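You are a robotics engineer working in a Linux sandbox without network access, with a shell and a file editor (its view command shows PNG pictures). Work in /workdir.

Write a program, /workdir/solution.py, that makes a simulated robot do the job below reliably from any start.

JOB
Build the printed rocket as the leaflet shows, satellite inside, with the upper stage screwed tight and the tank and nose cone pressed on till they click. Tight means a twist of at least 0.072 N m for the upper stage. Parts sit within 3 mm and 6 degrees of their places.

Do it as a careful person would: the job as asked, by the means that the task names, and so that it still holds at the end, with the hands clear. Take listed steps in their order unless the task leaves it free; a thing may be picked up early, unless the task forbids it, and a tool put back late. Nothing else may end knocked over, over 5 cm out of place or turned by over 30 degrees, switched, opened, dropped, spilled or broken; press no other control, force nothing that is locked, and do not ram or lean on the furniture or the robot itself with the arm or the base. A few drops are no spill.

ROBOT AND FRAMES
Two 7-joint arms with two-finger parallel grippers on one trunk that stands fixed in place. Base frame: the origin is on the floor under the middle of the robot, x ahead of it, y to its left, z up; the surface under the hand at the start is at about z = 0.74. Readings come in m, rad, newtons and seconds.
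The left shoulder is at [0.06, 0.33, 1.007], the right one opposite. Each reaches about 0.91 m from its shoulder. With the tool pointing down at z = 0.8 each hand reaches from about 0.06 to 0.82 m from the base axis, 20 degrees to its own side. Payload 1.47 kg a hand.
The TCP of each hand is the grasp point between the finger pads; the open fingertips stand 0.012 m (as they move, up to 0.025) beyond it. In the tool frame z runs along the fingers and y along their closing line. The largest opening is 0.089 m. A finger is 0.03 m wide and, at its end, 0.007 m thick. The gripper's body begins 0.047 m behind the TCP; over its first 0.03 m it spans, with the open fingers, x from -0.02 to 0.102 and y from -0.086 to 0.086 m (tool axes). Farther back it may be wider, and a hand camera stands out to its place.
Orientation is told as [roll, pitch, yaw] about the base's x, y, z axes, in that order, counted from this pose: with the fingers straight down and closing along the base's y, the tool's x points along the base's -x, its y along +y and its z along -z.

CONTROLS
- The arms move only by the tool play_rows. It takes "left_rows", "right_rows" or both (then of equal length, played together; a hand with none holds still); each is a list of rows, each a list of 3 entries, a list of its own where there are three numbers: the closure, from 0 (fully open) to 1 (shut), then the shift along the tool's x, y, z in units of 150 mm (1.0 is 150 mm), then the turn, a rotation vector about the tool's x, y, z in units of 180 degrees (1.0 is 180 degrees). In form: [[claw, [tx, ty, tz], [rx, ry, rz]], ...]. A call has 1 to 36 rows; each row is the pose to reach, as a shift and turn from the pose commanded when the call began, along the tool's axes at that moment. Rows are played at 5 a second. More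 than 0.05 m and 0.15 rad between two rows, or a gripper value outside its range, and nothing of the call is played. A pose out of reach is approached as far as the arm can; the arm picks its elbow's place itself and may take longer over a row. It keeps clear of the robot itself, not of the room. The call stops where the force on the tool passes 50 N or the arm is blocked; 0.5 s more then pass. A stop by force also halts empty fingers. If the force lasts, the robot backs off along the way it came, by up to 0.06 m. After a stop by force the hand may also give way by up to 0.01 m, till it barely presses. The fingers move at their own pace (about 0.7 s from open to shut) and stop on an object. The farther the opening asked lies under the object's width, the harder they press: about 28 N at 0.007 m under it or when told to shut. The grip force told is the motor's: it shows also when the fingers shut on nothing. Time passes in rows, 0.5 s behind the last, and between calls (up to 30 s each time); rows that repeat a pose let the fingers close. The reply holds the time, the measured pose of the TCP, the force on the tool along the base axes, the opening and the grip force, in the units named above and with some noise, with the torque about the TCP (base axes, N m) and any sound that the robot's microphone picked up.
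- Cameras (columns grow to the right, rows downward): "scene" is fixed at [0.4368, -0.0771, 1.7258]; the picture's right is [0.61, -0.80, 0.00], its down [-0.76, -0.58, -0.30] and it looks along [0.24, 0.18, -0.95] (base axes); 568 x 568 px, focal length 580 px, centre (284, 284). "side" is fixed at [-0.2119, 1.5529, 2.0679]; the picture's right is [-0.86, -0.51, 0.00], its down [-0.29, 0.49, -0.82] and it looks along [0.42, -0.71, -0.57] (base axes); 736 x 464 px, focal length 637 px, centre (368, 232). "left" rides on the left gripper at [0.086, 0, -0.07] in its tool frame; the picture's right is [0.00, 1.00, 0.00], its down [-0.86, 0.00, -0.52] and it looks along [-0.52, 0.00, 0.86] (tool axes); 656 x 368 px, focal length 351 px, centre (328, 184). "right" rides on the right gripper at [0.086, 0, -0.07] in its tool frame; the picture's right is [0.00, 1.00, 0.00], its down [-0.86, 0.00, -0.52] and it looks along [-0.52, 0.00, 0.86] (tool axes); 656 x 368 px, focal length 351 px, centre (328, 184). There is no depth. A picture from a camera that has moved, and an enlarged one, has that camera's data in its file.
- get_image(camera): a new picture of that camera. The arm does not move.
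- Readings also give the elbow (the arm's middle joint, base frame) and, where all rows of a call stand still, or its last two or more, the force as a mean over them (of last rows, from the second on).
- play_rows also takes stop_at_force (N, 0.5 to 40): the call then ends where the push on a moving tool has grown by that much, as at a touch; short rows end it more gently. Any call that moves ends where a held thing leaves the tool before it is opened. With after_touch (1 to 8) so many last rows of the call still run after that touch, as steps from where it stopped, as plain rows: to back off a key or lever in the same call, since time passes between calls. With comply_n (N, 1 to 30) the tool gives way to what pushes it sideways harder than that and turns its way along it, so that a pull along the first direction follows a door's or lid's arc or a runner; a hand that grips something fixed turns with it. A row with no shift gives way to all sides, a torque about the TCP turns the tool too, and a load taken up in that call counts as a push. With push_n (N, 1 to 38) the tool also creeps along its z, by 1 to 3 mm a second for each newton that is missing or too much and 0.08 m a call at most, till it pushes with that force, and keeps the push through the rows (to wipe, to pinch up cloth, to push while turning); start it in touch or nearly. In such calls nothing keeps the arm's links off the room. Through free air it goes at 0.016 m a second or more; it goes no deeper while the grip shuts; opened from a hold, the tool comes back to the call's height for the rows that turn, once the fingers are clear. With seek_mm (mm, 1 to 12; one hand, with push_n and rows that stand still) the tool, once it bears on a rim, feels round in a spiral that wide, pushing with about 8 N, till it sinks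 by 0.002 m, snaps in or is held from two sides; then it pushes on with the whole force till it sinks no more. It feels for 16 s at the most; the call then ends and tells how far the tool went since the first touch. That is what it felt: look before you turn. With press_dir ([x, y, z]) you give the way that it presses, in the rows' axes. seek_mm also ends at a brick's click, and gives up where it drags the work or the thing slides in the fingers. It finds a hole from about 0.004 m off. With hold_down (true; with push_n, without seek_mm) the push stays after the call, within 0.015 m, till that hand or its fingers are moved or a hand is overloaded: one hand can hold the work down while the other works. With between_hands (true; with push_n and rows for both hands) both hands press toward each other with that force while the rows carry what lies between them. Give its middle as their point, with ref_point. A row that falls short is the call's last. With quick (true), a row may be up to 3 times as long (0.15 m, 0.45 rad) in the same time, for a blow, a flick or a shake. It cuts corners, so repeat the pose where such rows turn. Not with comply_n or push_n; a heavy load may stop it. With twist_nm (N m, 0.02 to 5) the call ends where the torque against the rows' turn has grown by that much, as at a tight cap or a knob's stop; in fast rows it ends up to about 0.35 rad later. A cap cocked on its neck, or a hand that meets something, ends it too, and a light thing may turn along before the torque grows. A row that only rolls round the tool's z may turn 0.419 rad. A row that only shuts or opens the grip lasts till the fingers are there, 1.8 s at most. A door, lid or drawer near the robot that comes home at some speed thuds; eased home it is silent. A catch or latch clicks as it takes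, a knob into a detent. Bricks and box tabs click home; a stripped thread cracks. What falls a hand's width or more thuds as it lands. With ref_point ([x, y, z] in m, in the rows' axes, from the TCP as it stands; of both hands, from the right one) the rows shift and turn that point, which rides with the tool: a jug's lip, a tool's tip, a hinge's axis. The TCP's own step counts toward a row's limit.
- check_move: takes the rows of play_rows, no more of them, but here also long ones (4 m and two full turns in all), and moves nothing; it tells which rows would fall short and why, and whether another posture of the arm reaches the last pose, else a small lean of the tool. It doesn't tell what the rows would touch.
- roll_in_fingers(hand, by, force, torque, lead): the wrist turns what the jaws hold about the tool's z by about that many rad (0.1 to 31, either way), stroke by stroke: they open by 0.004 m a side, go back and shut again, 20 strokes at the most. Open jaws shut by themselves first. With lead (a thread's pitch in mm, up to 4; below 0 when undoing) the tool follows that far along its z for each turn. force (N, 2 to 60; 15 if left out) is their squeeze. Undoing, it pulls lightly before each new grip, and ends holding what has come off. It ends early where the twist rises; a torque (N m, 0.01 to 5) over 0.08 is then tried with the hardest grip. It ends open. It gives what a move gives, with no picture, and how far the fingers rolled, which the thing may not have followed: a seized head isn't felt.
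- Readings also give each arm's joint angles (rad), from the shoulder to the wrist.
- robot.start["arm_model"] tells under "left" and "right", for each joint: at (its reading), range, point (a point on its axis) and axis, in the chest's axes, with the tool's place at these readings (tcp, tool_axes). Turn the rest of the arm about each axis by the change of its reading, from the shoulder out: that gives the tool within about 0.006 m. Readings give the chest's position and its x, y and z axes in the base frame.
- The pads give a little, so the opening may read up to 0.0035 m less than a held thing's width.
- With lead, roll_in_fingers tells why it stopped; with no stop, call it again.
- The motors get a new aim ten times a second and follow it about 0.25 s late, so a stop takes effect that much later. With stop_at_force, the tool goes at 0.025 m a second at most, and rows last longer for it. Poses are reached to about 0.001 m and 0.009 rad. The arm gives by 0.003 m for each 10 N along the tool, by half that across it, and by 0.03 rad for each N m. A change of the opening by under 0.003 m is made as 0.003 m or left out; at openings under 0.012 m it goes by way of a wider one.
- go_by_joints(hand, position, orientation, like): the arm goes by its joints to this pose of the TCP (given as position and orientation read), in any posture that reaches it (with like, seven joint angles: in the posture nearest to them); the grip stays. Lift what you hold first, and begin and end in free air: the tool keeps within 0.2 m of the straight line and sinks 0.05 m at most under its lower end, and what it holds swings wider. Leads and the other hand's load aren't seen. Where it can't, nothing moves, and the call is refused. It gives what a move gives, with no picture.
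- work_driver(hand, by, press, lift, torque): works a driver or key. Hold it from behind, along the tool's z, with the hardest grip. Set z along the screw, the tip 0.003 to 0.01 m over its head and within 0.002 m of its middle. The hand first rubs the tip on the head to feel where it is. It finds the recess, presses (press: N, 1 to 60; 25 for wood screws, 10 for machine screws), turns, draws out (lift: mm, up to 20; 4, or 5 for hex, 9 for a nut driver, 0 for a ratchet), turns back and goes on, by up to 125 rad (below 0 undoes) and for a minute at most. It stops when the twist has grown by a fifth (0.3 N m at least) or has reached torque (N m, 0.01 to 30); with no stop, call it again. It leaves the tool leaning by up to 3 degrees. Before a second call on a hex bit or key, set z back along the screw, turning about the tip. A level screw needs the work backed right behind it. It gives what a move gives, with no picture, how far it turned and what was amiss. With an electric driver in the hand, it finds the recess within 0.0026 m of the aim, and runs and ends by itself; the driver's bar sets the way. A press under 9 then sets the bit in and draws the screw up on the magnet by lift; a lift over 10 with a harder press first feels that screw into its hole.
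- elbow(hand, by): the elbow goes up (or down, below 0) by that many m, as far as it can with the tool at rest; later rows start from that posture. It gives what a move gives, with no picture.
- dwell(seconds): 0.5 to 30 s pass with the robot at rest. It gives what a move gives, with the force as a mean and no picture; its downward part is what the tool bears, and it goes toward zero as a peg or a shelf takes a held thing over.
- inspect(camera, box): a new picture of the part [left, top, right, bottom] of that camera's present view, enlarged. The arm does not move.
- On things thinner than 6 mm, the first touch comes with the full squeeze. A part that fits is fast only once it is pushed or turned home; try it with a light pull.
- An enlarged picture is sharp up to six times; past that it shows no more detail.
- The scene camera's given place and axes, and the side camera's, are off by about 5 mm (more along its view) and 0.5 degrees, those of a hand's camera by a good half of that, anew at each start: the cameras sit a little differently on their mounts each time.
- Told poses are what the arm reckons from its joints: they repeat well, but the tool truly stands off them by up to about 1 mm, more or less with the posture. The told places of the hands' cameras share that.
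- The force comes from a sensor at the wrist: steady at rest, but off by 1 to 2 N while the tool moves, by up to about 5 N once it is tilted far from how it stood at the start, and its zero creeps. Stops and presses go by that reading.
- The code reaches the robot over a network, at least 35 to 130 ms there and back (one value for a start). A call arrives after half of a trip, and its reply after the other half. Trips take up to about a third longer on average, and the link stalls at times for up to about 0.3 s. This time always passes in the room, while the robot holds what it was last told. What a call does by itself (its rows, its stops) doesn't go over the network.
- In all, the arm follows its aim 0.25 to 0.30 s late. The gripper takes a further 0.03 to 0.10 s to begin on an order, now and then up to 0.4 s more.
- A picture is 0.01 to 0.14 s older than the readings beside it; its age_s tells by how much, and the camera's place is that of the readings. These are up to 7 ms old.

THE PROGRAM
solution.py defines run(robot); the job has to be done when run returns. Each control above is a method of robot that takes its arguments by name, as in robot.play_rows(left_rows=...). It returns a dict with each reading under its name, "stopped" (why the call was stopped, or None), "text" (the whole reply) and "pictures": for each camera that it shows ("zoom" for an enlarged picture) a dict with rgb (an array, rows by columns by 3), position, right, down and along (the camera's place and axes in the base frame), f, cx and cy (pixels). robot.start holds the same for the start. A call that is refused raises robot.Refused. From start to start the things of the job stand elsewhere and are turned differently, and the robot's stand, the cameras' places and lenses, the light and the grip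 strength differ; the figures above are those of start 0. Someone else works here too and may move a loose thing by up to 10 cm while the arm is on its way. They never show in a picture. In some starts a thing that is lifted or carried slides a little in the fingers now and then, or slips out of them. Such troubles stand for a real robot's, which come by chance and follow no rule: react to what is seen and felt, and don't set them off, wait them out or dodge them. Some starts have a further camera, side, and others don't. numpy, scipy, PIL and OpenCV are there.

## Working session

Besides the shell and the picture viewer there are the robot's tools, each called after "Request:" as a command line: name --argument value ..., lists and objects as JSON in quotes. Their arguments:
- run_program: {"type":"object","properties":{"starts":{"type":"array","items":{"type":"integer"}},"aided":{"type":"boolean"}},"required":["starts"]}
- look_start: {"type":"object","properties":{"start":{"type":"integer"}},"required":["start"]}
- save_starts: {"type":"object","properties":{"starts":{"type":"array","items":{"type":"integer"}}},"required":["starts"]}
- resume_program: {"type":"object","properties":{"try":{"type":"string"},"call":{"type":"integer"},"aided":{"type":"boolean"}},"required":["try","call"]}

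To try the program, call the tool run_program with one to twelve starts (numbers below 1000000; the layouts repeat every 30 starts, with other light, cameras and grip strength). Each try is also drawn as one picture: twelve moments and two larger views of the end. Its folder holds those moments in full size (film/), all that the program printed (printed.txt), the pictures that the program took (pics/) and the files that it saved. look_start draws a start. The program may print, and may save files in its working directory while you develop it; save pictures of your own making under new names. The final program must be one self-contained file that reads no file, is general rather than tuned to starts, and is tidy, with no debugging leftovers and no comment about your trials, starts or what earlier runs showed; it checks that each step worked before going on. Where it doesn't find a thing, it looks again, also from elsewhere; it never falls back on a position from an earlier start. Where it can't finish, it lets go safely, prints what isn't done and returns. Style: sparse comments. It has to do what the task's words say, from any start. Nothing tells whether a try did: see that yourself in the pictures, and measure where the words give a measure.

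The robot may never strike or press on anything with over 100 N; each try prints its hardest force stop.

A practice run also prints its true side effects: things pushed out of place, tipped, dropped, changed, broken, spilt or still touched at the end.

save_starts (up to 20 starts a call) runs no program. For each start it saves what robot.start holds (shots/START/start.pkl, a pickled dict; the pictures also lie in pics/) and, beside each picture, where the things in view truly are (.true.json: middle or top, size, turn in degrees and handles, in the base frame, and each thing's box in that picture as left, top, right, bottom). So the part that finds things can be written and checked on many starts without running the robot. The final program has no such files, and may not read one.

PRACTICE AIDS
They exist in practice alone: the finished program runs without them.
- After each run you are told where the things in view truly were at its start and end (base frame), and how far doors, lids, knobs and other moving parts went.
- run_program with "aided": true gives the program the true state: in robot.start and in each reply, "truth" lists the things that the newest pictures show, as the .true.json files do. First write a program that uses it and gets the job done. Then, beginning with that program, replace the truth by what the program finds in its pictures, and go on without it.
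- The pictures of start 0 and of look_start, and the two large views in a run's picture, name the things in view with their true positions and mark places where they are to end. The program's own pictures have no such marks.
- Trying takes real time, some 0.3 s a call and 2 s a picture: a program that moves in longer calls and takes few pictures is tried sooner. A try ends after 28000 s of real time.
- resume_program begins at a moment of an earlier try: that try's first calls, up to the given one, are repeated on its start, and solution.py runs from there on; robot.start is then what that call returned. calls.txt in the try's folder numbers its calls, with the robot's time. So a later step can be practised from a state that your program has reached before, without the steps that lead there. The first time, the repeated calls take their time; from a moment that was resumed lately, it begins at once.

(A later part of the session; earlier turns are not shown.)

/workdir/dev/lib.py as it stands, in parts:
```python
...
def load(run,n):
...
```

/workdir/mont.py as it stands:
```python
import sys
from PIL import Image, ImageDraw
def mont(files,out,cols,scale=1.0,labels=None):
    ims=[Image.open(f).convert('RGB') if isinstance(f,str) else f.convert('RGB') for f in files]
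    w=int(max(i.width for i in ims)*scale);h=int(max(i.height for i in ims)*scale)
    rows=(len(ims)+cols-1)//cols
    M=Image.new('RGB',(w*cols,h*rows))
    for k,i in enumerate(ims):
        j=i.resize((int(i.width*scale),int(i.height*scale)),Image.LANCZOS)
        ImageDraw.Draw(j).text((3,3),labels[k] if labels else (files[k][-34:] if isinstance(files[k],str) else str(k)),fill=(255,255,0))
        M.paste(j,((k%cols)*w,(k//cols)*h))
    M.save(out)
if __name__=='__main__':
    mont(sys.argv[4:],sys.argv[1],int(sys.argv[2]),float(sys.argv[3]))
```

```bash
cd /workdir; cat src/s8_job.py src/s9_run.py; cat dev/tail.py; cat build.py; cat tr.sh; cat dev/xr.py
```

```text
# ---------------------------------------------------------------- the job

TIGHT = 0.072
TRIES = 8


class Job(Hands):
    def __init__(self, robot):
        super().__init__(robot)
        self.seat, self.fastened, self.rocket_moved = None, False, False

    # ------------------------------------------------------------ the stand

    def prepare(self):
        self.survey()
        self.locate_stand()
        if norm(self.rocket.T[:3, 3] - self.site) > 0.05:
            self.draw_stand_near()
        for arm in sorted(self.arms, key=lambda arm: arm.parked):
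            if not arm.calibrated:
                self.calibrate(arm)

    def locate_stand(self):
        """Measures the stand with a hand's camera, which also tells the scene camera's error."""
        for place in [self.site + (x, y, 0) for y, x in product((0, 0.2, -0.2), (0.2, 0))] if self.rocket is None else ():
            views = self.views_of(place, 0.35)
            while self.rocket is None and (view := next(views, None)):
                self.rocket = next(iter(detect(view, {STAND: 1}, (0.25, self.back, -0.55, 0.55), lambda point: TABLE)), None)
        if self.rocket is None:
            raise Setback('found no stand')
        rough = self.rocket.middle
        if not any(self.refind(view, self.rocket, 0.03, level=4) for view in self.views_of(rough, 0.22, 1)):
            self.lose(self.rocket)
            raise Setback('the stand is no longer where it was')
        moved = (self.rocket.middle - rough) * (1, 1, 0)
        if norm(moved) < 0.02:
            self.scene_offset += moved
            self.back += moved[0]
            for thing in self.trays + self.loose:
                thing.T = pose(moved) @ thing.T

    def draw_stand_near(self):
        """Sets the stand where both hands reach it from above, turned so that the wrist can face every slot."""
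        arm = self.pick(self.rocket, lambda arm, G, width: True)
        yaw = bearing(self.site - self.arms[0].chain.shoulder) / DEG
        points = [self.site + (x, y, 0) for x, y in product((0, -0.04), (0, 0.04, -0.04, 0.08, -0.08))]
        self.rocket = self.set_down(arm, points, (yaw - 90, yaw + 90))

    def calibrate(self, arm):
        """Finds where the hand's camera really sits, by looking at the stand from three sides."""
        self.park(self.other(arm))
        views, sightings = [], []
        top = self.rocket.T[:3, 3] + EZ * 0.135
        outward = bearing(top - arm.chain.shoulder) + np.pi
        postures = [next(arm.chain.postures(pose(top) @ turn(EZ, outward + a) @ DOWN)) for a in (-1.75, 0, 1.75)]
        if arm.width < 0.07:
            arm.set_width(OPEN)
        for q in sorted(postures, key=lambda q: -np.sign(arm.joints[6]) * q[6]):
            self.travel(arm, q)
            views.append(arm.look())
            if not self.refind(views[-1], self.rocket, 0.015, level=5):
                self.lose(self.rocket)
                raise Setback('the stand is no longer where it was')
            sightings.append(self.rocket.T)
        arm.correction, arm.calibrated = mount_error(views, sightings), True
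        self.rocket.T = upright(views[-1].T @ arm.correction @ inv(views[-1].T) @ sightings[-1])

    def relocate_rocket(self):
        for arm in self.arms:
            if not arm.parked:
                arm.rise(0.1)
                self.park(arm)
        yaws = range(-44, 45, 4)
        self.refind(self.scene(self.scene(), self.rocket.middle, 0.25), self.rocket, 0.13, 3, yaws)
        if not any(self.refind(view, self.rocket, 0.13, 1, yaws) for view in self.views_of(self.rocket.middle, 0.32)):
            raise Setback('found no rocket')
        self.rocket_moved = False

    # ------------------------------------------------------------ one part

    def fetch(self, step):
        """Gets the step's part into a hand that can set it in its place; returns the arm."""
        places, space = [self.rocket.T @ seat for seat in step.seats], Space([self.rocket], 9)

        def usable(arm, G, width):
            return G[2, 2] < -0.7 and any(self.reachable_places(arm, G, width, places, hover_over(step), space))

        arm = next((arm for arm in self.arms if arm.load), None)
        if arm is None:
            if step.kind in self.missing():
                self.search(step.kind)
            parts = [t for t in self.loose if t.kind is step.kind]
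            if not parts:
                raise Setback(f'found no {step.kind.name}')
            arm = self.pick(min(parts, key=lambda t: norm(t.middle - self.rocket.middle)), usable)
        return arm if usable(arm, arm.grasp, arm.grip_width) else self.pass_over(arm, usable)

    def measure_rocket(self, view):
        mesh, others = self.rocket.mesh, self.around(self.rocket)
        T = fit(view, mesh, upright(self.rocket.T), (3, 3, 0.5, 0.15, 0.15, 2), others=others, reach=3 * MM)
        if agreement(view, mesh, T, others).mean() > 0.5:
            self.rocket.T = T
        elif not self.refind(view, self.rocket, 0.015, yaws=range(-12, 13, 4)):
            self.rocket_moved = True
            raise Setback('the rocket is no longer where it was')

    def sight(self, arm, step):
        """Measures the load and the rocket in one picture, so that the camera's errors cancel."""
        mouth = apply(self.rocket.T @ self.seat, (0, 0, step.entry * MM))
        view = arm.look((arm.held.middle + mouth) / 2, 0.05)
        self.measure_load(arm, view)
        self.measure_rocket(view)

    def height(self, arm):
        """How far the load stands above its seat, in mm."""
        return (inv(self.rocket.T @ self.seat) @ arm.held.T)[2, 3] / MM

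    def align(self, arm, offset):
        return arm.glide(self.rocket.T @ self.seat @ offset @ arm.grasp, step=3 * MM, stop_at_force=3)

    def feel_down(self, arm, step, force):
        """Lowers the load until it bears on something; tells whether that is its place."""
        reply = arm.rise((step.rest - 4.5 - self.height(arm)) * MM, step=MM, stop_at_force=force)
        return bool(reply['stopped']) and self.height(arm) < step.rest + 2.5

    def withdraw(self, arm, step):
        arm.rise((step.clear + 10 - self.height(arm)) * MM, step=4 * MM, stop_at_force=9)

    def insert(self, arm, step):
        for _ in range(3):
            self.sight(arm, step)
            if apart(arm.held.T, self.rocket.T @ self.seat)[1] > 4 * DEG:
                self.align(arm, hover_over(step))
                self.sight(arm, step)
            for height in sorted({step.clear, step.entry}, reverse=True):
                self.align(arm, shift(z=(height + 4) * MM))
            if self.feel_down(arm, step, 3):
                return
            if self.height(arm) > max(step.entry - 7, step.rest):
                arm.glide(arm.aim, rest=2, push_n=5, seek_mm=3, press_dir=list(-arm.T[2, :3]))
            if step.rest - 3 < self.height(arm) < step.entry - 4 and self.feel_down(arm, step, 6):
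                return
            self.withdraw(arm, step)
        raise Setback(f'the {step.kind.name} does not go in')

    def press(self, arm, step):
        """Pushes harder each time until the part clicks, or is fast against a light pull."""
        for force in (14, 21, 28, 35):
            if not arm.clicked:
                arm.rise(-(force * 0.4 + 5) * MM, step=MM, stop_at_force=force)
        if not arm.clicked and not arm.rise(6 * MM, step=0.5 * MM, stop_at_force=4)['stopped']:
            self.withdraw(arm, step)
            raise Setback(f'the {step.kind.name} does not click')

    def screw(self, arm):
        """Rolls the upper stage down its thread until the twist is twice what tight asks for."""
        arm.load = None
        for _ in range(3):
            reply = arm.call('roll_in_fingers', hand=arm.name, by=5 * np.pi, force=15, torque=2 * TIGHT, lead=3)
            arm.aim, arm.claw = arm.T, 1 - arm.width / OPEN
            if 'twist' in (reply['stopped'] or ''):
                return
        self.release(arm)
        raise Setback('the upper stage does not tighten')

    def see_on_seat(self, view, part, step):
        """Brings a part's pose up to date if a picture shows it in its place, or stuck on the way there."""
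        self.measure_rocket(view)
        place, others, seen = self.rocket.T @ self.seat, self.around(part), []
        for height, spread in product(range(0, step.entry + 3, 4), ((0.4, 0.4, 2, 1, 1, 1), (2, 2, 3, 10, 10, 3))):
            T = fit(view, part.mesh, shift(z=height * MM) @ place, spread, others=others)
            seen.append((agreement(view, part.mesh, T, others).mean() - 0.05 * bool(seen), T))
            if seen[0][0] > 0.65:
                break
        quality, T = max(seen, key=lambda pair: pair[0])
        if quality > 0.45:
            part.T, part.quality = T, quality
        return quality > 0.45

    def in_place(self, step, arm=None):
        """Looks whether the part sits in its place, from other sides too if it does not seem to."""
        part = Thing(step.kind, self.rocket.T @ self.seat)
        self.loose.append(part)
        try:
            for view in chain([arm.look(part.middle, 0.06)] if arm else [], self.views_of(part.middle, 0.2)):
                if self.see_on_seat(view, part, step) and (self.fastened or not step.rest):
                    error = inv(self.rocket.T @ self.seat) @ part.T
                    if norm(apply(error, part.mesh.middle) - part.mesh.middle) < 2.5 * MM and error[2, 2] > np.cos(5 * DEG):
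                        part.quality = 0
                        return True
            return False
        finally:
            if not part.quality:
                self.lose(part)

    def mount(self, step):
        if self.rocket_moved:
            self.relocate_rocket()
        if not (self.seat is not None and step.kind in self.missing() and self.in_place(step)):
            arm = self.fetch(step)
            self.seat, self.fastened, arm.clicked = None, False, False
            place = self.carry(arm, [self.rocket.T @ seat for seat in step.seats], hover_over(step))
            self.seat = inv(self.rocket.T) @ place
            self.insert(arm, step)
            if step.rest:
                self.screw(arm) if step.kind is UPPER else self.press(arm, step)
                self.fastened = True
            self.release(arm)
            if not self.in_place(step, arm):
                raise Setback(f'the {step.kind.name} does not sit in its place')
        self.mounted.append((step.kind, self.seat))
        self.rocket.mesh, self.seat = self.rocket.mesh.joined(step.kind.mesh, self.seat), None

    # ------------------------------------------------------------ the whole

    def recover(self, put_down):
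        """Backs the hands away from whatever they are close to."""
        self.stale = True
        for arm in self.arms:
            arm.load = arm.load if arm.holding else None
            if not arm.parked and self.space(arm).gap(arm, arm.joints, arm.width) < 5 * MM:
                arm.glide(arm.T @ shift(z=-0.04), step=5 * MM, stop_at_force=9)
        for arm in self.arms:
            if arm.load and (put_down or arm.load is STAND):
                self.put_aside(arm)

    def persist(self, task, *arguments):
        """Tries a task until it works; a part that fails twice running is put down and taken anew."""
        for attempt in range(TRIES):
            try:
                if attempt:
                    self.recover(put_down=attempt % 3 == 2)
                task(*arguments)
                return True
            except Setback as setback:
                print(f'Setback: {setback}.')
        return False

    def leave(self):
        self.recover(put_down=True)
        for arm in self.arms:
            self.park(arm)
def run(robot):
    job = Job(robot)
    if job.persist(job.prepare):
        all(job.persist(job.mount, step) for step in STEPS)
    job.persist(job.leave)
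    left = [step.kind.name for step in STEPS[len(job.mounted):]]
    print(f'Not done: {", ".join(left)}.' if left else 'The rocket is built.')
# ---- debug tail
import pickle, time, functools, os
from PIL import Image
np.set_printoptions(precision=2, suppress=True, linewidth=220)
_D = dict(n=0, t=0.0, v=0, view=None, job=None)
def show(T):
    return f"{np.round(T[:3,3]*1e3,1)}{np.round(Rotation.from_matrix(T[:3,:3]).as_euler('ZYZ' if abs(T[2,2])<.97 else 'xyz',degrees=True),1)}"
def log(*a): print(f"[{_D['n']} {_D['t']:.0f}s]", *a, flush=True)
def trace(*a): print(f"[{_D['n']}]", *a, file=open('trace.txt', 'a'))
def overlay(view, items, others=()):
    im = np.ascontiguousarray((255*np.clip((view.rgb-4)/255*1.2,0,1)**.7).astype('uint8'))
    for it in items:
        mesh, T = it[:2]
        pts, n = view.outline(mesh, T, 35, others)
        if not len(pts): continue
        px = view.project(apply(T, pts)); slack = max(.7, .25*MM*view.scale(apply(T, mesh.middle)))
        off, clear = view.edges(px, n, slack)
        for p, o, c in zip(px, off, clear):
            cv2.circle(im, tuple(np.round(p*16).astype(int)), 7, (0,255,0) if abs(o)<slack and c>.2 else (255,0,255), -1, cv2.LINE_AA, 4)
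        if len(it) > 2: cv2.putText(im, it[2], tuple(px.mean(0).astype(int)), 0, .4, (0,255,255))
    return im
def note(view, items, others=()):
    if not hasattr(view, 'items'): view.items = []
    view.items += items
    Image.fromarray(overlay(view, view.items, others)).save(f'o{view.id:03d}.png')
_call = Arm.call
def call(self, control, **k):
    _D['n'] += 1
    r = _call(self, control, **k)
    _D['t'] = r.get('time', _D['t'])
    extra = [l for l in r['text'].split('\n') if l.strip() and not l.startswith(('time', 'left_', 'right_', 'chest')) and 'joints allow' not in l]
    if control not in ('get_image', 'inspect'):
        o = {a: b for a, b in k.items() if 'rows' not in a and a not in ('position', 'orientation', 'like', 'hand')}
        extra = [e for e in extra if e != r['stopped']]
        line = f"    {_D['n']} {_D['t']:.1f} {self.name[0]} {control[:4]} {o or ''} {show(self.T @ DOWN)} w{self.width*1e3:.1f} F{self.reading('ft_force')} q{self.joints} {(r['stopped'] or '')[:90]} {extra or ''}"
        open('trace.txt', 'a').write(line + '\n')
        if (extra and not any('first touch' in e for e in extra)) or (r['stopped'] and 'as much as was asked' not in r['stopped'] and 'sank and bears' not in r['stopped']): log('   ', control, (r['stopped'] or '')[:150], str(extra)[:300])
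    return r
Arm.call = call
_vinit = View.__init__
def vinit(self, picture, *a, **k):
    _vinit(self, picture, *a, **k)
    self.id = _D['n']; _D['view'] = self
    j = _D['job']
    if j: pickle.dump(dict(picture=dict(picture), args=a[:1], arms=[(x.T, x.width, x.load and x.load.name, x.grasp) for x in j.arms], things=[(t.kind.name, t.T) for t in j.trays + j.things], mounted=[(k.name, T) for k, T in j.mounted]), open(f'v{self.id:03d}.pkl', 'wb'))
View.__init__ = vinit
_jinit = Job.__init__
def jinit(self, robot):
    _jinit(self, robot); _D['job'] = self
Job.__init__ = jinit
_identify, _detect = identify, detect
def identify(view, kind, *a):
    r = _identify(view, kind, *a); _D.setdefault('sc', []).append(f'{kind.name[:3]}{r[0]:.2f}'); return r
def detect(view, *a):
    t = time.process_time(); _D['sc'] = []; r = _detect(view, *a)
    log('detect', f'{time.process_time()-t:.1f}s', *[f'{x.kind.name[:3]}{x.quality:.2f}' for x in r]); open('trace.txt', 'a').write(' '.join(_D['sc']) + '\n')
    for x in r: open('trace.txt', 'a').write(f'      {x.kind.name} {x.quality:.2f} {np.round(x.middle*1e3,1)} {show(x.T)}\n')
    note(view, [(x.mesh, x.T, x.kind.name[:3]) for x in r]); return r
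_refind = Job.refind
def refind(self, view, thing, *a, **k):
    m, T = thing.middle, thing.T
    r = _refind(self, view, thing, *a, **k)
    trace('refind', thing.kind.name, r and f'{thing.quality:.2f} moved {(thing.middle-m)*1e3} {apart(T,thing.T)[1]/DEG:.1f} {show(thing.T)}')
    if not r: log('refind failed', thing.kind.name)
    note(view, [(thing.mesh, thing.T)], self.around(thing)); return r
Job.refind = refind
_ml = Job.measure_load
def measure_load(self, arm, view, *a, **k):
    G = arm.grasp; r = _ml(self, arm, view, *a, **k); d = to_twist(inv(arm.grasp) @ G)
    trace('load', arm.load.name, f'{r:.2f}', 'slid', (apply(inv(arm.grasp), arm.load.mesh.middle) - apply(inv(G), arm.load.mesh.middle))*1e3, d[3:]/DEG)
    note(view, [(arm.held.mesh, arm.held.T)], self.around(arm.held)); return r
Job.measure_load = measure_load
_me = mount_error
def mount_error(*a):
    r = _me(*a); t = to_twist(r); log('mount', t[:3]*1e3, t[3:]/DEG, *[show(v.T @ r @ inv(v.T) @ T) for v, T in zip(*a)]); return r

KINDS = {k.name: k for k in [STAND, TRAY, *KIT]}
def save(j, **more):
    st = dict(n=_D['n'], t=_D['t'], trays=[t.T for t in j.trays], loose=[(t.kind.name, t.T) for t in j.loose], rocket=j.rocket and j.rocket.T,
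              mounted=[(k.name, T) for k, T in j.mounted], back=j.back, off=j.scene_offset, more=more, extra={k: getattr(j, k) for k in ('site', 'stale', 'seat', 'fastened', 'rocket_moved')}, readings={k: v for k, v in j.arms[0].readings.items() if k not in ('pictures', 'truth')},
              arms=[{k: (v.name if k == 'load' and v else v) for k, v in vars(a).items() if k not in ('robot', 'readings', 'chain', 'lens')} for a in j.arms],
              lens=[(a.lens.f, a.lens.centre, a.lens.size) for a in j.arms])
    pickle.dump(st, open(f"s{_D['n']:03d}.pkl", 'wb'))
def restore(robot):
    import base64
    st = pickle.loads(base64.b64decode(STATE))
    pics = {n: dict(position=np.zeros(3), right=EX, down=EY, along=EZ, f=f, cx=c[0] + .5, cy=c[1] + .5, rgb=np.zeros((*sz[::-1], 3))) for n, (f, c, sz) in zip(('left', 'right'), st['lens'])}
    robot.start = {**st['readings'], 'pictures': pics}
    j = Job(robot); _D['n'], _D['t'] = st['n'], st['t']
    j.trays = [Thing(TRAY, T) for T in st['trays']]; j.loose = [Thing(KINDS[k], T) for k, T in st['loose']]
    j.mounted = [(KINDS[k], T) for k, T in st['mounted']]; j.back, j.scene_offset = st['back'], st['off']
    if st['rocket'] is not None:
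        j.rocket = Thing(STAND, st['rocket'])
        for k, T in j.mounted: j.rocket.mesh = j.rocket.mesh.joined(k.mesh, T)
    for a, d in zip(j.arms, st['arms']):
        vars(a).update(d); a.load = a.load and KINDS[a.load]
    vars(j).update(st.get('extra', {}))
    return j, st['more']
_mr = Job.measure_rocket
def measure_rocket(self, view):
    T = self.rocket.T
    try: _mr(self, view)
    finally:
        o = self.around(self.rocket)
        trace('rocket', f'{agreement(view, self.rocket.mesh, self.rocket.T, o).mean():.2f}', 'moved', show(inv(T) @ self.rocket.T))
        note(view, [(self.rocket.mesh, self.rocket.T)], o + [(self.rocket.mesh, self.rocket.T)])
Job.measure_rocket = measure_rocket
_sos = Job.see_on_seat
def see_on_seat(self, view, part, step):
    r = _sos(self, view, part, step)
    e = inv(self.rocket.T @ self.seat) @ part.T
    log('seat', part.kind.name, r, f'{part.quality:.2f}', (apply(e, part.mesh.middle) - part.mesh.middle) * 1e3, f'{angle_between(e[:3,2],EZ)/DEG:.1f}')
    note(view, [(part.mesh, part.T)], self.around(part) + [(self.rocket.mesh, self.rocket.T), (part.mesh, part.T)]); return r
Job.see_on_seat = see_on_seat
_fd = Job.feel_down
def feel_down(self, arm, step, force):
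    trace('before', show(inv(self.rocket.T @ self.seat) @ arm.held.T))
    r = _fd(self, arm, step, force)
    trace('felt', r, show(inv(self.rocket.T @ self.seat) @ arm.held.T), 'F', arm.reading('ft_force'))
    _D.setdefault('h', []).append(round(self.height(arm), 1)); return r
Job.feel_down = feel_down
_mount = Job.mount
def mount(self, step):
    save(self); _D['h'] = []
    _mount(self, step)
    log('MOUNTED', step.kind.name, *_D['h'])
Job.mount = mount
_po = Job.pass_over
def pass_over(self, giver, usable):
    save(self); r = _po(self, giver, usable); log('passed', r.load.name, show(r.grasp)); return r
Job.pass_over = pass_over
_grip = Job.grip
def grip(self, arm, thing, grasp):
    trace('grip', thing.kind.name, show(thing.T), 'G', show(grasp.G), f'{grasp.opening*1e3:.0f}')
    if self.other(arm).load and _D['view']: note(_D['view'], [(thing.mesh, thing.T)])
    _grip(self, arm, thing, grasp)
Job.grip = grip
_sinit = Setback.__init__
def sinit(self, *a): _sinit(self, *a); log('!!', str(a[0])[:200])
Setback.__init__ = sinit
import glob,sys,base64
parts=[open(f).read().strip('\n') for f in sorted(glob.glob('/workdir/src/s*.py'))]
for t in sys.argv[1:]:
    parts.append(f'STATE = {base64.b64encode(open(t,"rb").read())!r}' if t.endswith('.pkl') else open(f'/workdir/dev/{t}.py').read())
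open('/workdir/solution.py','w').write('\n\n\n'.join(parts)+'\n')
#!/bin/bash
# tr.sh RUN FROM TO : compact trace between call numbers
awk -v a=$2 -v b=$3 '{n=$1; gsub(/[][]/,"",n); if (n ~ /^[0-9]+$/) {c=n+0} if (c>=a && c<=b && n ~ /^[0-9]+$/) print}' /workdir/runs/$1/trace.txt | sed "s/ q\[[^]]*\]//; s/'stop_at_force'/saf/; s/  */ /g; s/stopped in row/STOP/; s/(left hand): //; s/(right hand): //; s/the force on the tool changed.*//" | cut -c1-${4:-190}
def run(robot):
    job, m = restore(robot)
    all(job.persist(job.mount, step) for step in STEPS[len(job.mounted):])
    job.persist(job.leave)
    left = [step.kind.name for step in STEPS[len(job.mounted):]]
    print(f'Not done: {", ".join(left)}.' if left else 'The rocket is built.')
```

```bash
cd /workdir; ls runs; cat runs/021_start1/printed.txt | cut -c1-220; nproc; free -g
```

```text
003_start0
004_start0
005_start0
006_start0
007_start1
008_start1
009_start1
010_start0
010_start1
010_start23
011_start0
011_start1
011_start12
011_start17
011_start21
011_start23
011_start26
011_start3
012_start3
013_start3
014_start3
015_start3
016_start3
017_start3
018_start3
019_start3
020_start3
021_start1
[3 10s] detect 1.4s tra0.89 tra0.78
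[3 10s] detect 0.5s sta0.82
[4 10s] detect 4.8s tan0.92 nos0.77 sat0.80 upp0.72 col0.80
[5 10s] detect 5.8s fin0.78 fin0.77 fin0.75 fin0.74 boo0.72 boo0.77
[24 57s] mount [-1.47  0.93  4.98] [-0.02 -0.34 -0.18] [387.6   1.7 739.9][-0.   0.1 45. ] [387.9   1.6 740. ][-0.2 -0.  45.1] [387.7   1.6 740.1][-0.  -0.1 44.9]
[31 72s] mount [ 0.3   1.47 -2.95] [-0.15 -0.13 -0.09] [388.2   3.1 740.2][-0.1 -0.1 45.1] [388.1   3.2 739.6][ 0.   0.  45.1] [388.    3.1 740.2][ 0.   0.1 45.2]
[47 102s] seat fin True 0.60 [0.04 0.29 0.39] 0.4
[47 102s] MOUNTED fin 0.4
[76 160s] seat fin True 0.65 [0.   0.23 0.33] 0.3
[76 160s] MOUNTED fin 43.6 2.7 27.3 20.5 0.9
[94 209s] seat fin True 0.70 [-3.09  0.93 10.74] 4.3
[97 217s] seat fin True 0.83 [-0.19  0.47 -1.13] 1.3
[97 217s] MOUNTED fin 46.7 1.8
[114 250s] seat fin True 0.65 [-3.36 -0.25 12.79] 3.9
[117 259s] seat fin True 0.84 [ 0.22 -0.42  1.99] 0.5
[117 259s] MOUNTED fin 0.3
[120 267s] refind failed nose cone
[123 272s] refind failed nose cone
[139 309s] passed tank [-0.   0.3 52.9][-179.8    0.   -90. ]
[147 325s]     play_rows stopped in row 13 (left hand): the force on the tool changed by as much as was asked; the commanded pose now lies on the row's line, as far along as t ['heard: snap']
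[150 327s] seat tank True 0.77 [-0.01  0.18  0.26] 0.1
[150 327s] MOUNTED tank 1.4
[165 355s] seat booster True 0.76 [-0.01 -0.1   0.76] 0.2
[165 355s] MOUNTED booster 0.2
[180 386s] seat booster True 0.76 [0.07 0.15 0.07] 0.4
[180 386s] MOUNTED booster 0.1
[185 396s] refind failed nose cone
[189 404s]     play_rows stopped in row 4 (right hand): the held thing left the tool; the commanded pose is now the measured one []
[189 404s] !! the collar slipped out of the fingers
Setback: the collar slipped out of the fingers.
[191 406s] detect 1.3s tra0.92 tra0.89
[192 406s] detect 1.8s
[193 406s] detect 1.6s nos0.77 sat0.80 upp0.71 col0.77
[210 444s] seat collar True 0.83 [ 0.23 -0.05 -0.75] 0.4
[210 444s] MOUNTED collar 0.0
[213 449s] refind failed nose cone
[226 530s]     roll_in_fingers the twist at the wrist rose to the torque asked for ['fingers rolled: 12.462', 'strokes: 7', 'stopped: the twist at the wrist rose to the torque asked for']
[228 532s] seat upper stage True 0.79 [-0.23 -0.1  -0.18] 0.3
[228 532s] MOUNTED upper stage 5.8
[256 590s] !! the satellite does not go in
Setback: the satellite does not go in.
[275 629s] !! the satellite does not go in
Setback: the satellite does not go in.
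[306 686s] !! the satellite does not go in
Setback: the satellite does not go in.
[325 727s] !! the satellite does not go in
Setback: the satellite does not go in.
[344 767s] !! the satellite does not go in
Setback: the satellite does not go in.
[365 806s] seat satellite True 0.75 [-0.51 -1.03 -1.77] 1.1
[365 806s] MOUNTED satellite 5.6 -1.9
[383 844s] passed nose cone [ 0.   0.3 35.5][-179.8    0.   -99.9]
[392 864s]     play_rows stopped in row 14 (left hand): the force on the tool changed by as much as was asked; the commanded pose now lies on the row's line, as far along as t ['heard: snap']
[395 866s] seat nose cone True 0.88 [ 0.23  0.58 -1.62] 0.2
[395 866s] MOUNTED nose cone 0.6
The rocket is built.
2
               total        used        free      shared  buff/cache   available
Mem:               3           0           3           0           0           3
Swap:              0           0           0
```

```bash
cd /workdir; ./tr.sh 021_start1 178 300 200 | head -150
```

```text
 178 385.2 l play [354.5 -27.6 873.1][ 0.4 0.1 -136.7] w31.5 F[ 0.7 -0.1 -0.8] 
 179 386.2 l play [353.4 -27.3 922.9][ 0.4 0.1 -136.7] w31.5 F[ 0.7 -0.1 -1. ] 
[180] rocket 0.69 moved [-0.3 -0.1 -0.3][ 0. 0.1 -0.7]
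 181 389.2 l play [352.6 -28.1 942.4][ 0.4 0.1 -136.7] w31.5 F[ 0.5 0. -0.9] 
 182 391.8 l go_b [ 329.8 550.5 1020.2][ -0.1 -0.1 -68.7] w31.5 F[ 0.7 -0.1 -1. ] 
 183 392.6 r play [ 331. -549.7 1020.2][ 0. -0.1 68.9] w54.0 F[0.3 0.1 0.1] 
 184 395.5 r go_b [ 691.1 -364.4 808.6][ 0.2 -0.1 54.4] w54.0 F[-0.1 -0.2 0. ] 
[185] refind collar 0.76 moved [-0.53 0.73 0.31] 3.0 [ 690.9 -363.1 743.3][ 0. 0. -8.6]
[185] refind nose cone False
[185] grip collar [ 690.9 -363.1 743.3][ 0. 0. -8.6] G [ 0. 0. 24.6][-180. 0. -120.] 54
 186 398.5 r play [ 691.3 -363.4 808.5][ 0.2 -0.1 51.4] w54.0 F[-0.1 -0.1 0.1] 
 187 400.9 r play {saf: 5} [ 690.5 -362.2 767.4][-0.1 0.3 51.4] w54.0 F[-0.2 0.1 0.1] 
 188 402.4 r play [ 691.7 -362.7 769.7][-0.4 0.1 51.4] w44.1 F[ 0.9 -0.2 2.4] 
 189 404.0 r play {saf: 8} [ 690.7 -362.8 787.4][-0.3 0.2 51.4] w0.0 F[ 0.1 0.1 -0.2] STOP 4 the held thing left the tool; the commanded pose is now the 
 190 406.2 r go_b [ 330. -549.8 1020.1][-0.1 -0.1 68.5] w0.0 F[ 0.1 0. -0.1] 
 194 413.8 r play [ 330.3 -550.2 1019.8][ 0.1 -0.1 68.9] w61.1 F[ 0.2 -0.3 -0.2] 
 195 416.7 r go_b [ 684.3 -349.6 805.1][ 0.5 -0.3 52. ] w61.1 F[-0.2 0.1 -0.2] 
[196] refind collar 0.75 moved [ 4.73 -15.69 2.64] 1.1 [ 689.3 -363.6 743.2][0. 0. 2.8]
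 197 419.8 r play [ 684.5 -348.6 805. ][ 0.5 -0.2 52. ] w54.0 F[ 0.2 -0.1 -0.1] 
 198 420.9 r play [ 689.4 -362.7 807.2][ 0.2 0.1 42.7] w54.0 F[ 0.3 -0.2 -0.2] 
[199] refind collar 0.75 moved [ 0.46 -0.18 -0.05] 0.7 [ 689.8 -363.8 743.2][ 0. -0. 2.1]
[199] grip collar [ 689.8 -363.8 743.2][ 0. -0. 2.1] G [ 0. 0. 24.6][-180. 0. -140.] 54
 200 424.5 r play {saf: 5} [ 689.7 -364. 768.1][-0.2 -0.2 42.3] w54.4 F[ 0. -0.2 0.1] 
 201 426.0 r play [ 689.6 -364.1 768.5][-0.1 -0.2 42.3] w45.6 F[ 0.1 -0.3 0.1] 
 202 427.4 r play {saf: 8} [ 689.3 -363.9 787.8][-0.1 -0.2 42.3] w45.1 F[-0.1 -0.2 -0.7] 
 203 429.9 r play [ 689.3 -363.1 907.6][-0.1 -0.2 42.3] w45.1 F[ 0.1 -0.1 -1. ] 
 204 432.4 r go_b [384.7 0.9 932.8][ -0.2 0. -177.1] w45.1 F[ 0.1 0. -0.2] 
[205] load collar 0.86 slid [-0.62 0.66 -0.1 ] [ 0.03 -0.27 0. ]
[205] rocket 0.70 moved [-1.5 -0.8 0.1][-0.1 0.1 0. ]
 206 435.0 r play {saf: 3} [386. 0.9 927.4][ -0.2 -0. -177.3] w45.1 F[0.1 0.1 0. ] 
[206] before [ 0. -0.6 28.2][-0.1 -0.2 -0.2]
 207 441.8 r play {saf: 3} [385.7 0.6 899.2][ -0.2 -0.1 -177.3] w45.1 F[ 0. -0.5 0.2] STOP 31 
[207] felt True [ 0.2 -0.2 0. ][-0. -0.3 -0.2] F [ 0. -0.5 0.2]
 208 442.8 r play [385.7 0.5 899.2][ -0.2 -0.1 -177.3] w58.0 F[ 0. -0.1 -0.1] 
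 209 443.8 r play [385.5 -0.1 948.2][ -0.2 -0.1 -177.3] w58.0 F[ 0. -0.3 -0.5] 
[210] rocket 0.71 moved [0.3 0.1 0.7][-0. 0. -0.1]
 211 446.9 r play [385.7 0.3 948.6][ -0.2 -0.1 -177.3] w52.1 F[ 0.1 -0.2 -0.3] 
 212 449.3 r go_b [ 581.2 -302.8 820.6][ -0.4 -0.1 177.2] w52.1 F[ 0. -0.2 -0.1] 
[213] refind upper stage 0.72 moved [ 4.64 -16.02 1.51] 2.6 [ 585.5 -319.4 744. ][-0.1 0.1 -5.2]
[213] refind nose cone False
[213] refind satellite 0.73 moved [ 2.81 -15.95 0.23] 5.8 [ 538.8 -315.5 742.9][-0.1 0.1 6.7]
 214 452.6 r play [ 580.8 -303.7 820.3][ -0.4 -0.1 177.2] w52.1 F[ 0.1 -0.3 0. ] 
 215 453.6 r play [ 585.2 -319. 822.4][ 0. -0.1 164.6] w52.1 F[ 0. 0.4 -0.1] 
[216] refind upper stage 0.71 moved [ 0.03 -0.43 -0.37] 0.3 [ 585.5 -319.8 743.7][ 0. 0.1 -5. ]
[216] refind nose cone 0.89 moved [ 5.99 -16.14 -0.87] 20.7 [ 612.7 -409. 771.3][ 42.3 110.4 6.1]
[216] refind satellite 0.74 moved [ 1.29 -0.12 0.69] 0.4 [ 540. -315.6 743.6][0. 0.1 6.3]
[216] grip upper stage [ 585.5 -319.8 743.7][ 0. 0.1 -5. ] G [ 0. 0. 38.1][180. 0. -10.] 52
 217 457.7 r play {saf: 5} [ 585.7 -321. 781.5][ 0.1 -0.2 165.1] w52.1 F[-0.1 -0.2 -0.3] 
 218 458.9 r play [ 585.6 -320.9 781.6][ 0.1 -0.2 165.1] w37.6 F[-0.3 0.3 0.1] 
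 219 460.3 r play {saf: 8} [ 585.9 -321. 801.2][ 0.1 -0.2 165.1] w37.6 F[-0.1 -0.1 -0.2] 
 220 462.2 r go_b [ 585.5 -320.4 961.1][ 0.1 -0.2 165.1] w37.6 F[ 0.1 0.1 -0.3] 
 221 463.9 r go_b [383.9 1. 961.1][ 0.2 -0.3 -167.3] w37.6 F[-0.2 0.3 -0.3] 
 222 465.0 r go_b [384.9 0.6 946.8][ 0.4 -0.1 -167.2] w37.6 F[ 0. 0.1 -0.3] 
[223] load upper stage 0.81 slid [-0.38 0.39 0.05] [-0.31 0.21 0. ]
[223] rocket 0.80 moved [-0.3 0.1 -1. ][0. 0.1 0.3]
 224 468.2 r play {saf: 3} [385.9 0.2 939.7][ -0.3 -0.4 -167.3] w37.6 F[ 0.4 -0.1 -0.3] 
[224] before [ 0.3 -0.4 16.1][ 0.2 -0. -0.3]
 225 470.9 r play {saf: 3} [385.3 0.5 929.4][ -0.2 -0.4 -167.2] w37.6 F[-0.8 1.1 -0.8] STOP 10 
[225] felt True [-0.2 0.1 5.8][ 0.1 0. -0.1] F [-0.8 1.1 -0.8]
 226 530.5 r roll {'by': 15.707963267948966, 'force': 15, 'torque': 0.144, 'lead': 3} [385.3 0.9 923.5][ -0.7 -0.3 -119.9] w55.6 F[-0.3 -0.1 -0.3] the twist at the wrist rose to the torque asked for [
 227 531.5 r play [385.6 0.4 973.5][ -0.7 -0.2 -119.9] w55.6 F[ 0. 0. -0.4] 
[228] rocket 0.70 moved [-0.6 -0.5 0.8][-0.1 -0. -5.7]
 229 535.8 r play [385.6 0.5 973.6][ -0.7 -0.3 -119.9] w29.6 F[ 0. 0.1 -0.1] 
 230 538.2 r go_b [ 539.9 -314.3 881.3][ -0.2 0. -123.8] w29.6 F[ 0.1 -0.1 -0.2] 
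 231 540.0 r play [ 540.8 -315.9 821.9][ -0.2 0. -123.8] w29.6 F[-0.1 0. -0.1] 
[232] refind satellite 0.73 moved [-0.26 -1.4 -1.17] 6.1 [ 539.8 -317. 742.4][-0.1 -0. 12.4]
[232] grip satellite [ 539.8 -317. 742.4][-0.1 -0. 12.4] G [ 0. 0. 38.][180. 0. 40.] 30
 233 541.7 r play [ 539.4 -317.4 821.7][ 0. 0.1 -127.5] w29.6 F[ 0. 0.3 -0.5] 
 234 544.1 r play {saf: 5} [ 540.5 -317.3 781.4][ 0.3 -0.3 -127.5] w29.6 F[-0.1 -0.5 -0.2] 
 235 545.1 r play [ 540.5 -317.4 781.5][ 0.3 -0.3 -127.5] w16.0 F[ 0. -0.4 0.1] 
 236 546.5 r play {saf: 8} [ 540.3 -317.6 800.9][ 0.3 -0.3 -127.5] w16.0 F[ 0.2 -0.2 -0.5] 
 237 549.1 r go_b [ 540.4 -317.1 961.1][ 0.3 -0.3 -127.5] w16.0 F[ 0.1 0. -0.1] 
 238 550.7 r go_b [383.6 1.2 975.2][ 0.2 -0.6 -112.5] w16.0 F[ 0. 0.2 -0.3] 
[239] load satellite 0.73 slid [-0.71 0.3 0.08] [0. 0.96 0. ]
[239] rocket 0.75 moved [ 0.3 0.3 -0.1][ 0.1 -0.1 0.2]
 240 553.6 r play {saf: 3} [384.5 -0.2 969. ][ 0.4 -1. -112.6] w16.0 F[ 0.2 0.1 -0.3] 
[240] before [-0.1 -0.8 11.5][ 0.1 -0.2 -0.1]
 241 556.1 r play {saf: 3} [384.5 -0.5 962.4][ 0.4 -1. -112.6] w16.0 F[-0.4 -0.1 0.2] STOP 10 
[241] felt False [-0.3 -1. 4.9][ 0.1 -0.2 -0.1] F [-0.4 -0.1 0.2]
 242 561.7 r play {'push_n': 5, 'seek_mm': 3, 'press_dir': [np.float64(0.016999181178498725), np.float64(-0.006998931366093812), np.float64(0.9998310071201999)]} [383.9 -2.4 955.4][ 0.4 -0.7 -112.6] w
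[242] before [-1.5 -2.3 -2.1][ 0.3 -0.4 -0.1]
 243 562.9 r play {saf: 6} [384. -2.2 955.3][ 0.4 -0.7 -112.6] w15.5 F[-1. -1.5 3.6] 
[243] felt False [-1.3 -2.2 -2.2][ 0.3 -0.4 -0.1] F [-1. -1.5 3.6]
 244 564.7 r play {saf: 9} [383.7 -2.4 973.4][ 0.5 -0.6 -112.6] w15.5 F[-0.2 0.2 -0.3] 
[245] load satellite 0.74 slid [ 0.03 -0.16 0.42] [ 0.29 -0.01 -0.01]
[245] rocket 0.74 moved [-0.1 0. -0.2][ 0. 0. -0.]
 246 567.4 r play {saf: 3} [383.8 1.2 969.3][ 0.6 -1.2 -112.6] w15.5 F[ 0.2 0.1 -0.2] 
[246] before [-0.1 0.8 11.5][ 0. 0. -0.1]
 247 569.9 r play {saf: 3} [384.1 1.3 963.5][ 0.6 -1.2 -112.6] w15.5 F[-0.1 -0.4 0.4] STOP 9 
[247] felt False [0.2 0.7 5.7][ 0. 0. -0.1] F [-0.1 -0.4 0.4]
 248 574.6 r play {'push_n': 5, 'seek_mm': 3, 'press_dir': [np.float64(0.02099845653403382), np.float64(-0.009997628451947686), np.float64(0.9997295195444238)]} [383.6 -2. 955.6][ 0.7 -0.9 -112.7] w15
[248] before [-1.6 -1.9 -2.2][ 0.1 -0.2 -0.2]
 249 575.8 r play {saf: 6} [383.8 -1.7 955.6][ 0.8 -0.8 -112.7] w15.5 F[-0.7 -1. 3.6] 
[249] felt False [-1.2 -1.7 -2.2][ 0.1 -0.4 -0.2] F [-0.7 -1. 3.6]
 250 577.6 r play {saf: 9} [383.8 -2. 973.9][ 0.8 -0.8 -112.7] w15.5 F[-0.1 0. -0.6] 
[251] load satellite 0.73 slid [-0.26 -0.47 0.02] [-0.43 0.4 0.01]
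[251] rocket 0.76 moved [-0.1 0. 0.2][-0. -0. -0.]
 252 580.8 r play {saf: 3} [384.8 1.1 969. ][ 0.3 -1.7 -112.2] w15.5 F[0.2 0. 0.1] 
[252] before [ 0. 0.3 11.1][-0.1 0. 0.3]
 253 583.2 r play {saf: 3} [385.1 1.4 963.7][ 0.3 -1.6 -112.2] w15.5 F[-0.1 0. 0.3] STOP 9 
[253] felt False [0.5 0.5 5.8][-0.1 -0. 0.3] F [-0.1 0. 0.3]
 254 587.4 r play {'push_n': 5, 'seek_mm': 3, 'press_dir': [np.float64(0.027996341476750387), np.float64(-0.004998019302908819), np.float64(0.9995955305357086)]} [384.2 -1.2 955.5][ 0.1 -1.3 -112.2] w
[254] before [-1.4 -1.2 -2.5][ 0.2 -0.1 0.3]
 255 588.6 r play {saf: 6} [384.2 -1.2 955.5][ 0.1 -1.3 -112.2] w15.5 F[-0.9 -1.4 3.8] 
[255] felt False [-1.4 -1.2 -2.5][ 0.2 -0.1 0.3] F [-0.9 -1.4 3.8]
 256 590.4 r play {saf: 9} [384.5 -1.1 974.1][ 0.1 -1.4 -112.2] w15.5 F[ 0. -0.1 -0.4] 
 257 591.9 r go_b [384.5 1.5 975.3][ 0.1 -1.8 -102.3] w15.5 F[ 0. -0.2 -0.4] 
[258] load satellite 0.75 slid [-0.13 0.25 0.23] [-0.19 0.15 0.01]
[258] rocket 0.76 moved [-0.2 -0.3 -0.2][-0. 0. -0.4]
 259 594.5 r play {saf: 3} [384.1 0.7 969.8][ 0.2 -1.8 -102.9] w15.5 F[ 0.2 -0.1 -0.1] 
[259] before [-0.4 0.1 11.8][-0.1 -0.2 -0. ]
 260 596.9 r play {saf: 3} [384.7 1. 963.6][ 0.2 -1.8 -102.9] w15.5 F[ 0.2 -0.2 0.2] STOP 9 
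[260] felt False [ 0.2 -0. 5.6][-0.1 -0.2 -0. ] F [ 0.2 -0.2 0.2]
 261 601.1 r play {'push_n': 5, 'seek_mm': 3, 'press_dir': [np.float64(0.030995035071904126), np.float64(-0.003998067492382018), np.float64(0.9995115423331624)]} [384.7 -1.3 955.5][ -0.1 -1.5 -102.8] 
[261] before [-1.2 -1.6 -2.5][ 0.3 -0.1 0.1]
 262 602.1 r play {saf: 6} [384.8 -1.3 955.5][ -0.1 -1.5 -102.8] w15.5 F[-1.3 -1.4 3.9] 
[262] felt False [-1.1 -1.6 -2.5][ 0.3 -0.1 0.1] F [-1.3 -1.4 3.9]
 263 603.9 r play {saf: 9} [384.3 -0.7 973.8][ -0.1 -1.5 -102.8] w15.5 F[ 0.2 0.1 -0.4] 
[264] load satellite 0.74 slid [-0.18 -0.24 -0.19] [ 0.02 0.08 -0. ]
[264] rocket 0.74 moved [0. 0.2 0.2][-0. 0. -0.1]
 265 607.3 r play {saf: 3} [384.4 1.7 969.8][ 0. -2. -102.9] w15.5 F[ 0.3 0. -0.4] 
[265] before [-0.2 0.6 11.8][-0. 0.1 0. ]
 266 609.6 r play {saf: 3} [385. 1.5 963.6][ 0. -2. -102.9] w15.5 F[ 0.1 -0.3 0.1] STOP 9 
[266] felt False [0.2 0.1 5.6][-0. 0.1 0. ] F [ 0.1 -0.3 0.1]
 267 613.8 r play {'push_n': 5, 'seek_mm': 3, 'press_dir': [np.float64(0.034992854604336196), np.float64(-3.469446951953614e-18), np.float64(0.9993875625234885)]} [384.5 -1.1 955.4][ 0.4 -2.1 -102.9] 
[267] before [-1.7 -1.9 -2.6][-0.4 -0.1 0.1]
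 268 614.8 r play {saf: 6} [384.5 -1. 955.3][ 0.4 -2.1 -103. ] w15.5 F[-0.8 -1.6 3.4] 
[268] felt False [-1.6 -1.9 -2.7][-0.4 -0.1 -0.1] F [-0.8 -1.6 3.4]
 269 616.6 r play {saf: 9} [384.3 -0.7 974.3][ 0.4 -2.1 -103. ] w15.5 F[ 0.2 -0.1 -0.3] 
[270] load satellite 0.73 slid [0.13 0.28 0.09] [-0.29 0.54 0.01]
[270] rocket 0.74 moved [0.2 0.2 0.1][ 0. -0. 0.]
 271 619.6 r play {saf: 3} [384.3 1.4 969.9][ -0.1 -2.2 -102.9] w15.5 F[ 0. -0.3 -0.4] 
[271] before [-0.3 0.1 11.7][ 0. -0.3 -0. ]
 272 622.1 r play {saf: 3} [384.6 1.8 963.5][ -0.1 -2.2 -102.9] w15.5 F[ 0. -0.3 0.3] STOP 9 
[272] felt False [0.1 0.3 5.3][ 0. -0.3 -0. ] F [ 0. -0.3 0.3]
 273 626.3 r play {'push_n': 5, 'seek_mm': 3, 'press_dir': [np.float64(0.03799085532693703), np.float64(0.0019985548413824494), np.float64(0.999276088320977)]} [383.7 -1.1 955.4][ -0.2 -2.2 -102.9] w1
[273] before [-2.4 -1.5 -2.8][ 0.1 -0.2 -0. ]
 274 627.3 r play {saf: 6} [383.9 -0.9 955.4][ -0.2 -2.1 -102.9] w15.5 F[-0.9 -1.3 3.6] 
[274] felt False [-2.1 -1.4 -2.8][ 0.2 -0.3 -0. ] F [-0.9 -1.3 3.6]
 275 629.1 r play {saf: 9} [384.5 -1.3 974.9][ -0.2 -2.1 -102.9] w15.5 F[ 0. -0.1 -0.4] 
 276 630.4 r go_b [ 391.6 -199.6 959.6][ -0.5 -2.4 -139.8] w15.5 F[ 0.1 -0.4 -0.5] 
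 277 631.8 r go_b [ 391.6 -199.1 799.1][ -0.5 -2.4 -139.8] w15.5 F[-0.2 -0.4 -0.5] 
 278 635.1 r play {saf: 3} [ 391.7 -198.9 777.3][ -0.5 -2.4 -139.8] w15.5 F[-0.2 -0.4 0. ] STOP 13 
 279 636.1 r play [ 391.7 -198.9 777.3][ -0.5 -2.4 -139.8] w28.3 F[ 0. -0.3 -0.4] 
 280 637.2 r play [ 394. -197.2 827.7][ -0.4 -2.3 -139.8] w28.3 F[ 0.3 -0.5 -0.2] 
 281 638.3 r play [ 393.7 -197.3 827.4][ -0.5 -2.4 -139.8] w28.3 F[ 0. -0.3 -0.1] 
 282 639.1 r play [ 390.1 -200.4 815.8][ 0.1 -0.1 -139.8] w28.3 F[-0.2 -0.2 -0.8] 
[283] refind satellite 0.75 moved [1.33 0.44 0.63] 1.0 [ 391.1 -199.7 738.3][-0.1 -0. -0.9]
[283] grip satellite [ 391.1 -199.7 738.3][-0.1 -0. -0.9] G [ 0. 0. 38.][180. 0. 40.] 30
 284 642.1 r play {saf: 5} [ 390.9 -199.6 776.4][ 0.1 -0.1 -140.8] w28.3 F[ 0.4 -0.3 -0.5] 
```

```bash
cd /workdir; python3 - <<'E'
import json,glob
f=sorted(glob.glob('shots/1/pics/*scene*.true.json')+glob.glob('shots/1/*.true.json'))
print(f)
d=json.load(open(f[0]))
for t in (d if isinstance(d,list) else d.get('things',d)): print(t)
E
ls runs/021_start1 | head -30; cat dev/lib.py dev/off.py
```

```text
['shots/1/pics/000_scene.true.json']
{'name': 'rocket stand', 'centre': [0.655, -0.097, 0.783], 'size': [0.13, 0.13, 0.086], 'yaw': -131.0, 'tilt': 0, 'foot_top_z': [0.74, 0.826], 'box': [223, 187, 314, 275]}
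{'name': 'rocket fin', 'centre': [0.563, 0.167, 0.766], 'size': [0.047, 0.008, 0.045], 'yaw': -90.0, 'tilt': 0, 'foot_top_z': [0.744, 0.789], 'box': [60, 302, 103, 313]}
{'name': 'rocket fin', 'centre': [0.647, 0.167, 0.766], 'size': [0.047, 0.008, 0.045], 'yaw': -90.0, 'tilt': 0, 'foot_top_z': [0.744, 0.789], 'box': [59, 242, 101, 256]}
{'name': 'rocket fin', 'centre': [0.563, 0.077, 0.766], 'size': [0.047, 0.008, 0.045], 'yaw': -90.0, 'tilt': 0, 'foot_top_z': [0.744, 0.789], 'box': [128, 296, 168, 308]}
{'name': 'rocket fin', 'centre': [0.647, 0.077, 0.766], 'size': [0.047, 0.008, 0.045], 'yaw': -90.0, 'tilt': 0, 'foot_top_z': [0.744, 0.789], 'box': [125, 236, 165, 251]}
{'name': 'rocket booster', 'centre': [0.7, 0.17, 0.785], 'size': [0.03, 0.02, 0.082], 'yaw': 0.0, 'tilt': 0, 'foot_top_z': [0.744, 0.826], 'box': [60, 191, 87, 220]}
{'name': 'rocket booster', 'centre': [0.7, 0.08, 0.785], 'size': [0.03, 0.02, 0.082], 'yaw': 0.0, 'tilt': 0, 'foot_top_z': [0.744, 0.826], 'box': [127, 185, 150, 214]}
{'name': 'rocket collar', 'centre': [0.691, -0.363, 0.75], 'size': [0.048, 0.048, 0.012], 'yaw': -90.0, 'tilt': 0, 'foot_top_z': [0.744, 0.756], 'box': [431, 177, 464, 208]}
{'name': 'model satellite', 'centre': [0.541, -0.315, 0.756], 'size': [0.016, 0.016, 0.024], 'yaw': -90.0, 'tilt': 0, 'foot_top_z': [0.744, 0.768], 'box': [424, 286, 438, 300]}
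{'name': 'fuel tank', 'centre': [0.672, -0.291, 0.768], 'size': [0.048, 0.048, 0.084], 'yaw': 19.0, 'tilt': 90, 'foot_top_z': [0.743, 0.792], 'box': [383, 175, 432, 237]}
{'name': 'upper stage', 'centre': [0.586, -0.319, 0.764], 'size': [0.038, 0.038, 0.04], 'yaw': 1.0, 'tilt': 0, 'foot_top_z': [0.744, 0.784], 'box': [415, 245, 447, 277]}
{'name': 'nose cone', 'centre': [0.634, -0.389, 0.762], 'size': [0.038, 0.038, 0.059], 'yaw': 6.0, 'tilt': 111, 'foot_top_z': [0.729, 0.794], 'box': [457, 211, 500, 246]}
{'name': 'fin tray', 'centre': [0.625, 0.125, 0.748], 'size': [0.22, 0.24, 0.016], 'yaw': -90.0, 'tilt': 0, 'foot_top_z': [0.74, 0.756], 'box': [33, 178, 197, 346]}
{'name': 'rocket section tray', 'centre': [0.625, -0.315, 0.747], 'size': [0.22, 0.24, 0.014], 'yaw': -90.0, 'tilt': 0, 'foot_top_z': [0.74, 0.754], 'box': [337, 152, 508, 326]}
calls.txt
film
film.png
o003.png
o004.png
o005.png
o007.png
o010.png
o020.png
o022.png
o024.png
o027.png
o029.png
o031.png
o034.png
o037.png
o042.png
o047.png
o050.png
o053.png
o060.png
o066.png
o071.png
o076.png
o079.png
o082.png
o087.png
o094.png
o097.png
o101.png
import glob,sys,os,pickle
sys.path.insert(0,'/workdir')
for _f in sorted(glob.glob('/workdir/src/s*.py')):
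    if os.path.basename(_f)[1]<=os.environ.get('UPTO','9'): exec(compile(open(_f).read(),_f,'exec'))
from mont import mont
from PIL import Image
np.set_printoptions(precision=3,suppress=True,linewidth=200)
def overlay(view,items,up=1,others=(),crop=None):
    im=np.ascontiguousarray((255*np.clip((view.rgb-4)/255*1.2,0,1)**.7).astype('uint8'))
    im=cv2.resize(im,None,fx=up,fy=up,interpolation=cv2.INTER_CUBIC)
    for it in items:
        mesh,T=it[:2]
        pts,n=view.outline(mesh,T,45,others)
        if not len(pts): continue
        px=view.project(apply(T,pts)); slack=max(.7,.25*MM*view.scale(apply(T,mesh.middle)))
        off,clear=view.edges(px,n,slack)
        for p,o,c in zip(px,off,clear):
            cv2.circle(im,tuple(np.round(((p+.5)*up-.5)*16).astype(int)),9,(0,255,0) if abs(o)<slack and c>.2 else (255,0,255),-1,cv2.LINE_AA,4)
        if len(it)>2: cv2.putText(im,it[2],tuple((px.mean(0)*up).astype(int)),0,.4,(0,255,255))
    return Image.fromarray(im)
def rectify(v,T,ax,a,b,res=.1):
    A,B=np.meshgrid(np.arange(*a,res),np.arange(*b,res)); P=np.zeros(A.shape+(3,)); P[...,ax[0]]=A*MM; P[...,ax[1]]=B*MM
    im=cv2.remap(v.rgb,v.project(apply(T,P)).astype(np.float32),None,cv2.INTER_CUBIC); im=np.ascontiguousarray((255*np.clip(im/255.,0,1)**.6).astype('uint8'))
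    for x in range(int(a[0]),int(a[1]),5):
        u=int((x-a[0])/res); cv2.line(im,(u,0),(u,1000),(0,120,255),1); cv2.putText(im,str(x),(u,12),0,.35,(255,255,255))
    for x in range(int(b[0]),int(b[1]),5):
        u=int((x-b[0])/res); cv2.line(im,(0,u),(1000,u),(0,120,255),1); cv2.putText(im,str(x),(0,u),0,.35,(255,255,255))
    return Image.fromarray(im)
def show(T):
    return f"{np.round(T[:3,3]*1e3,2)} {np.round(Rotation.from_matrix(T[:3,:3]).as_euler('ZYZ' if T[2,2]<.99 else 'xyz',degrees=True),2)}"
KINDS={k.name:k for k in [STAND,TRAY,*KIT]} if 'KIT' in globals() else {}
def load(run,n):
    import glob as _g
    d=pickle.load(open(_g.glob(f'/workdir/runs/{run}/v{n:03d}.pkl')[0],'rb'))
    v=View(d['picture'],*d['args'])
    arm=min(d['arms'],key=lambda a:norm(a[0][:3,3]-v.T[:3,3]))
    if norm(arm[0][:3,3]-v.T[:3,3])<.2: v.blockers=[(finger_mesh(round(arm[1]/MM)),arm[0])]
    v.arm=arm; v.things=[Thing(KINDS[k],T) for k,T in d['things']]
    return v
"""restore a saved job state offline"""
from lib import *
import base64, lib
def job(path):
    st = pickle.load(open(path,'rb'))
    class R: pass
    robot=R()
    pics = {n: dict(position=np.zeros(3), right=EX, down=EY, along=EZ, f=f, cx=c[0] + .5, cy=c[1] + .5, rgb=np.zeros((*sz[::-1], 3))) for n, (f, c, sz) in zip(('left', 'right'), st['lens'])}
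    robot.start = {**st['readings'], 'pictures': pics}
    j = Job(robot)
    j.trays = [Thing(TRAY, T) for T in st['trays']]; j.loose = [Thing(KINDS[k], T) for k, T in st['loose']]
    j.mounted = [(KINDS[k], T) for k, T in st['mounted']]; j.back, j.scene_offset = st['back'], st['off']
    if st['rocket'] is not None:
        j.rocket = Thing(STAND, st['rocket'])
        for k, T in j.mounted: j.rocket.mesh = j.rocket.mesh.joined(k.mesh, T)
    for a, d in zip(j.arms, st['arms']):
        vars(a).update(d); a.load = a.load and KINDS[a.load]
    return j
```

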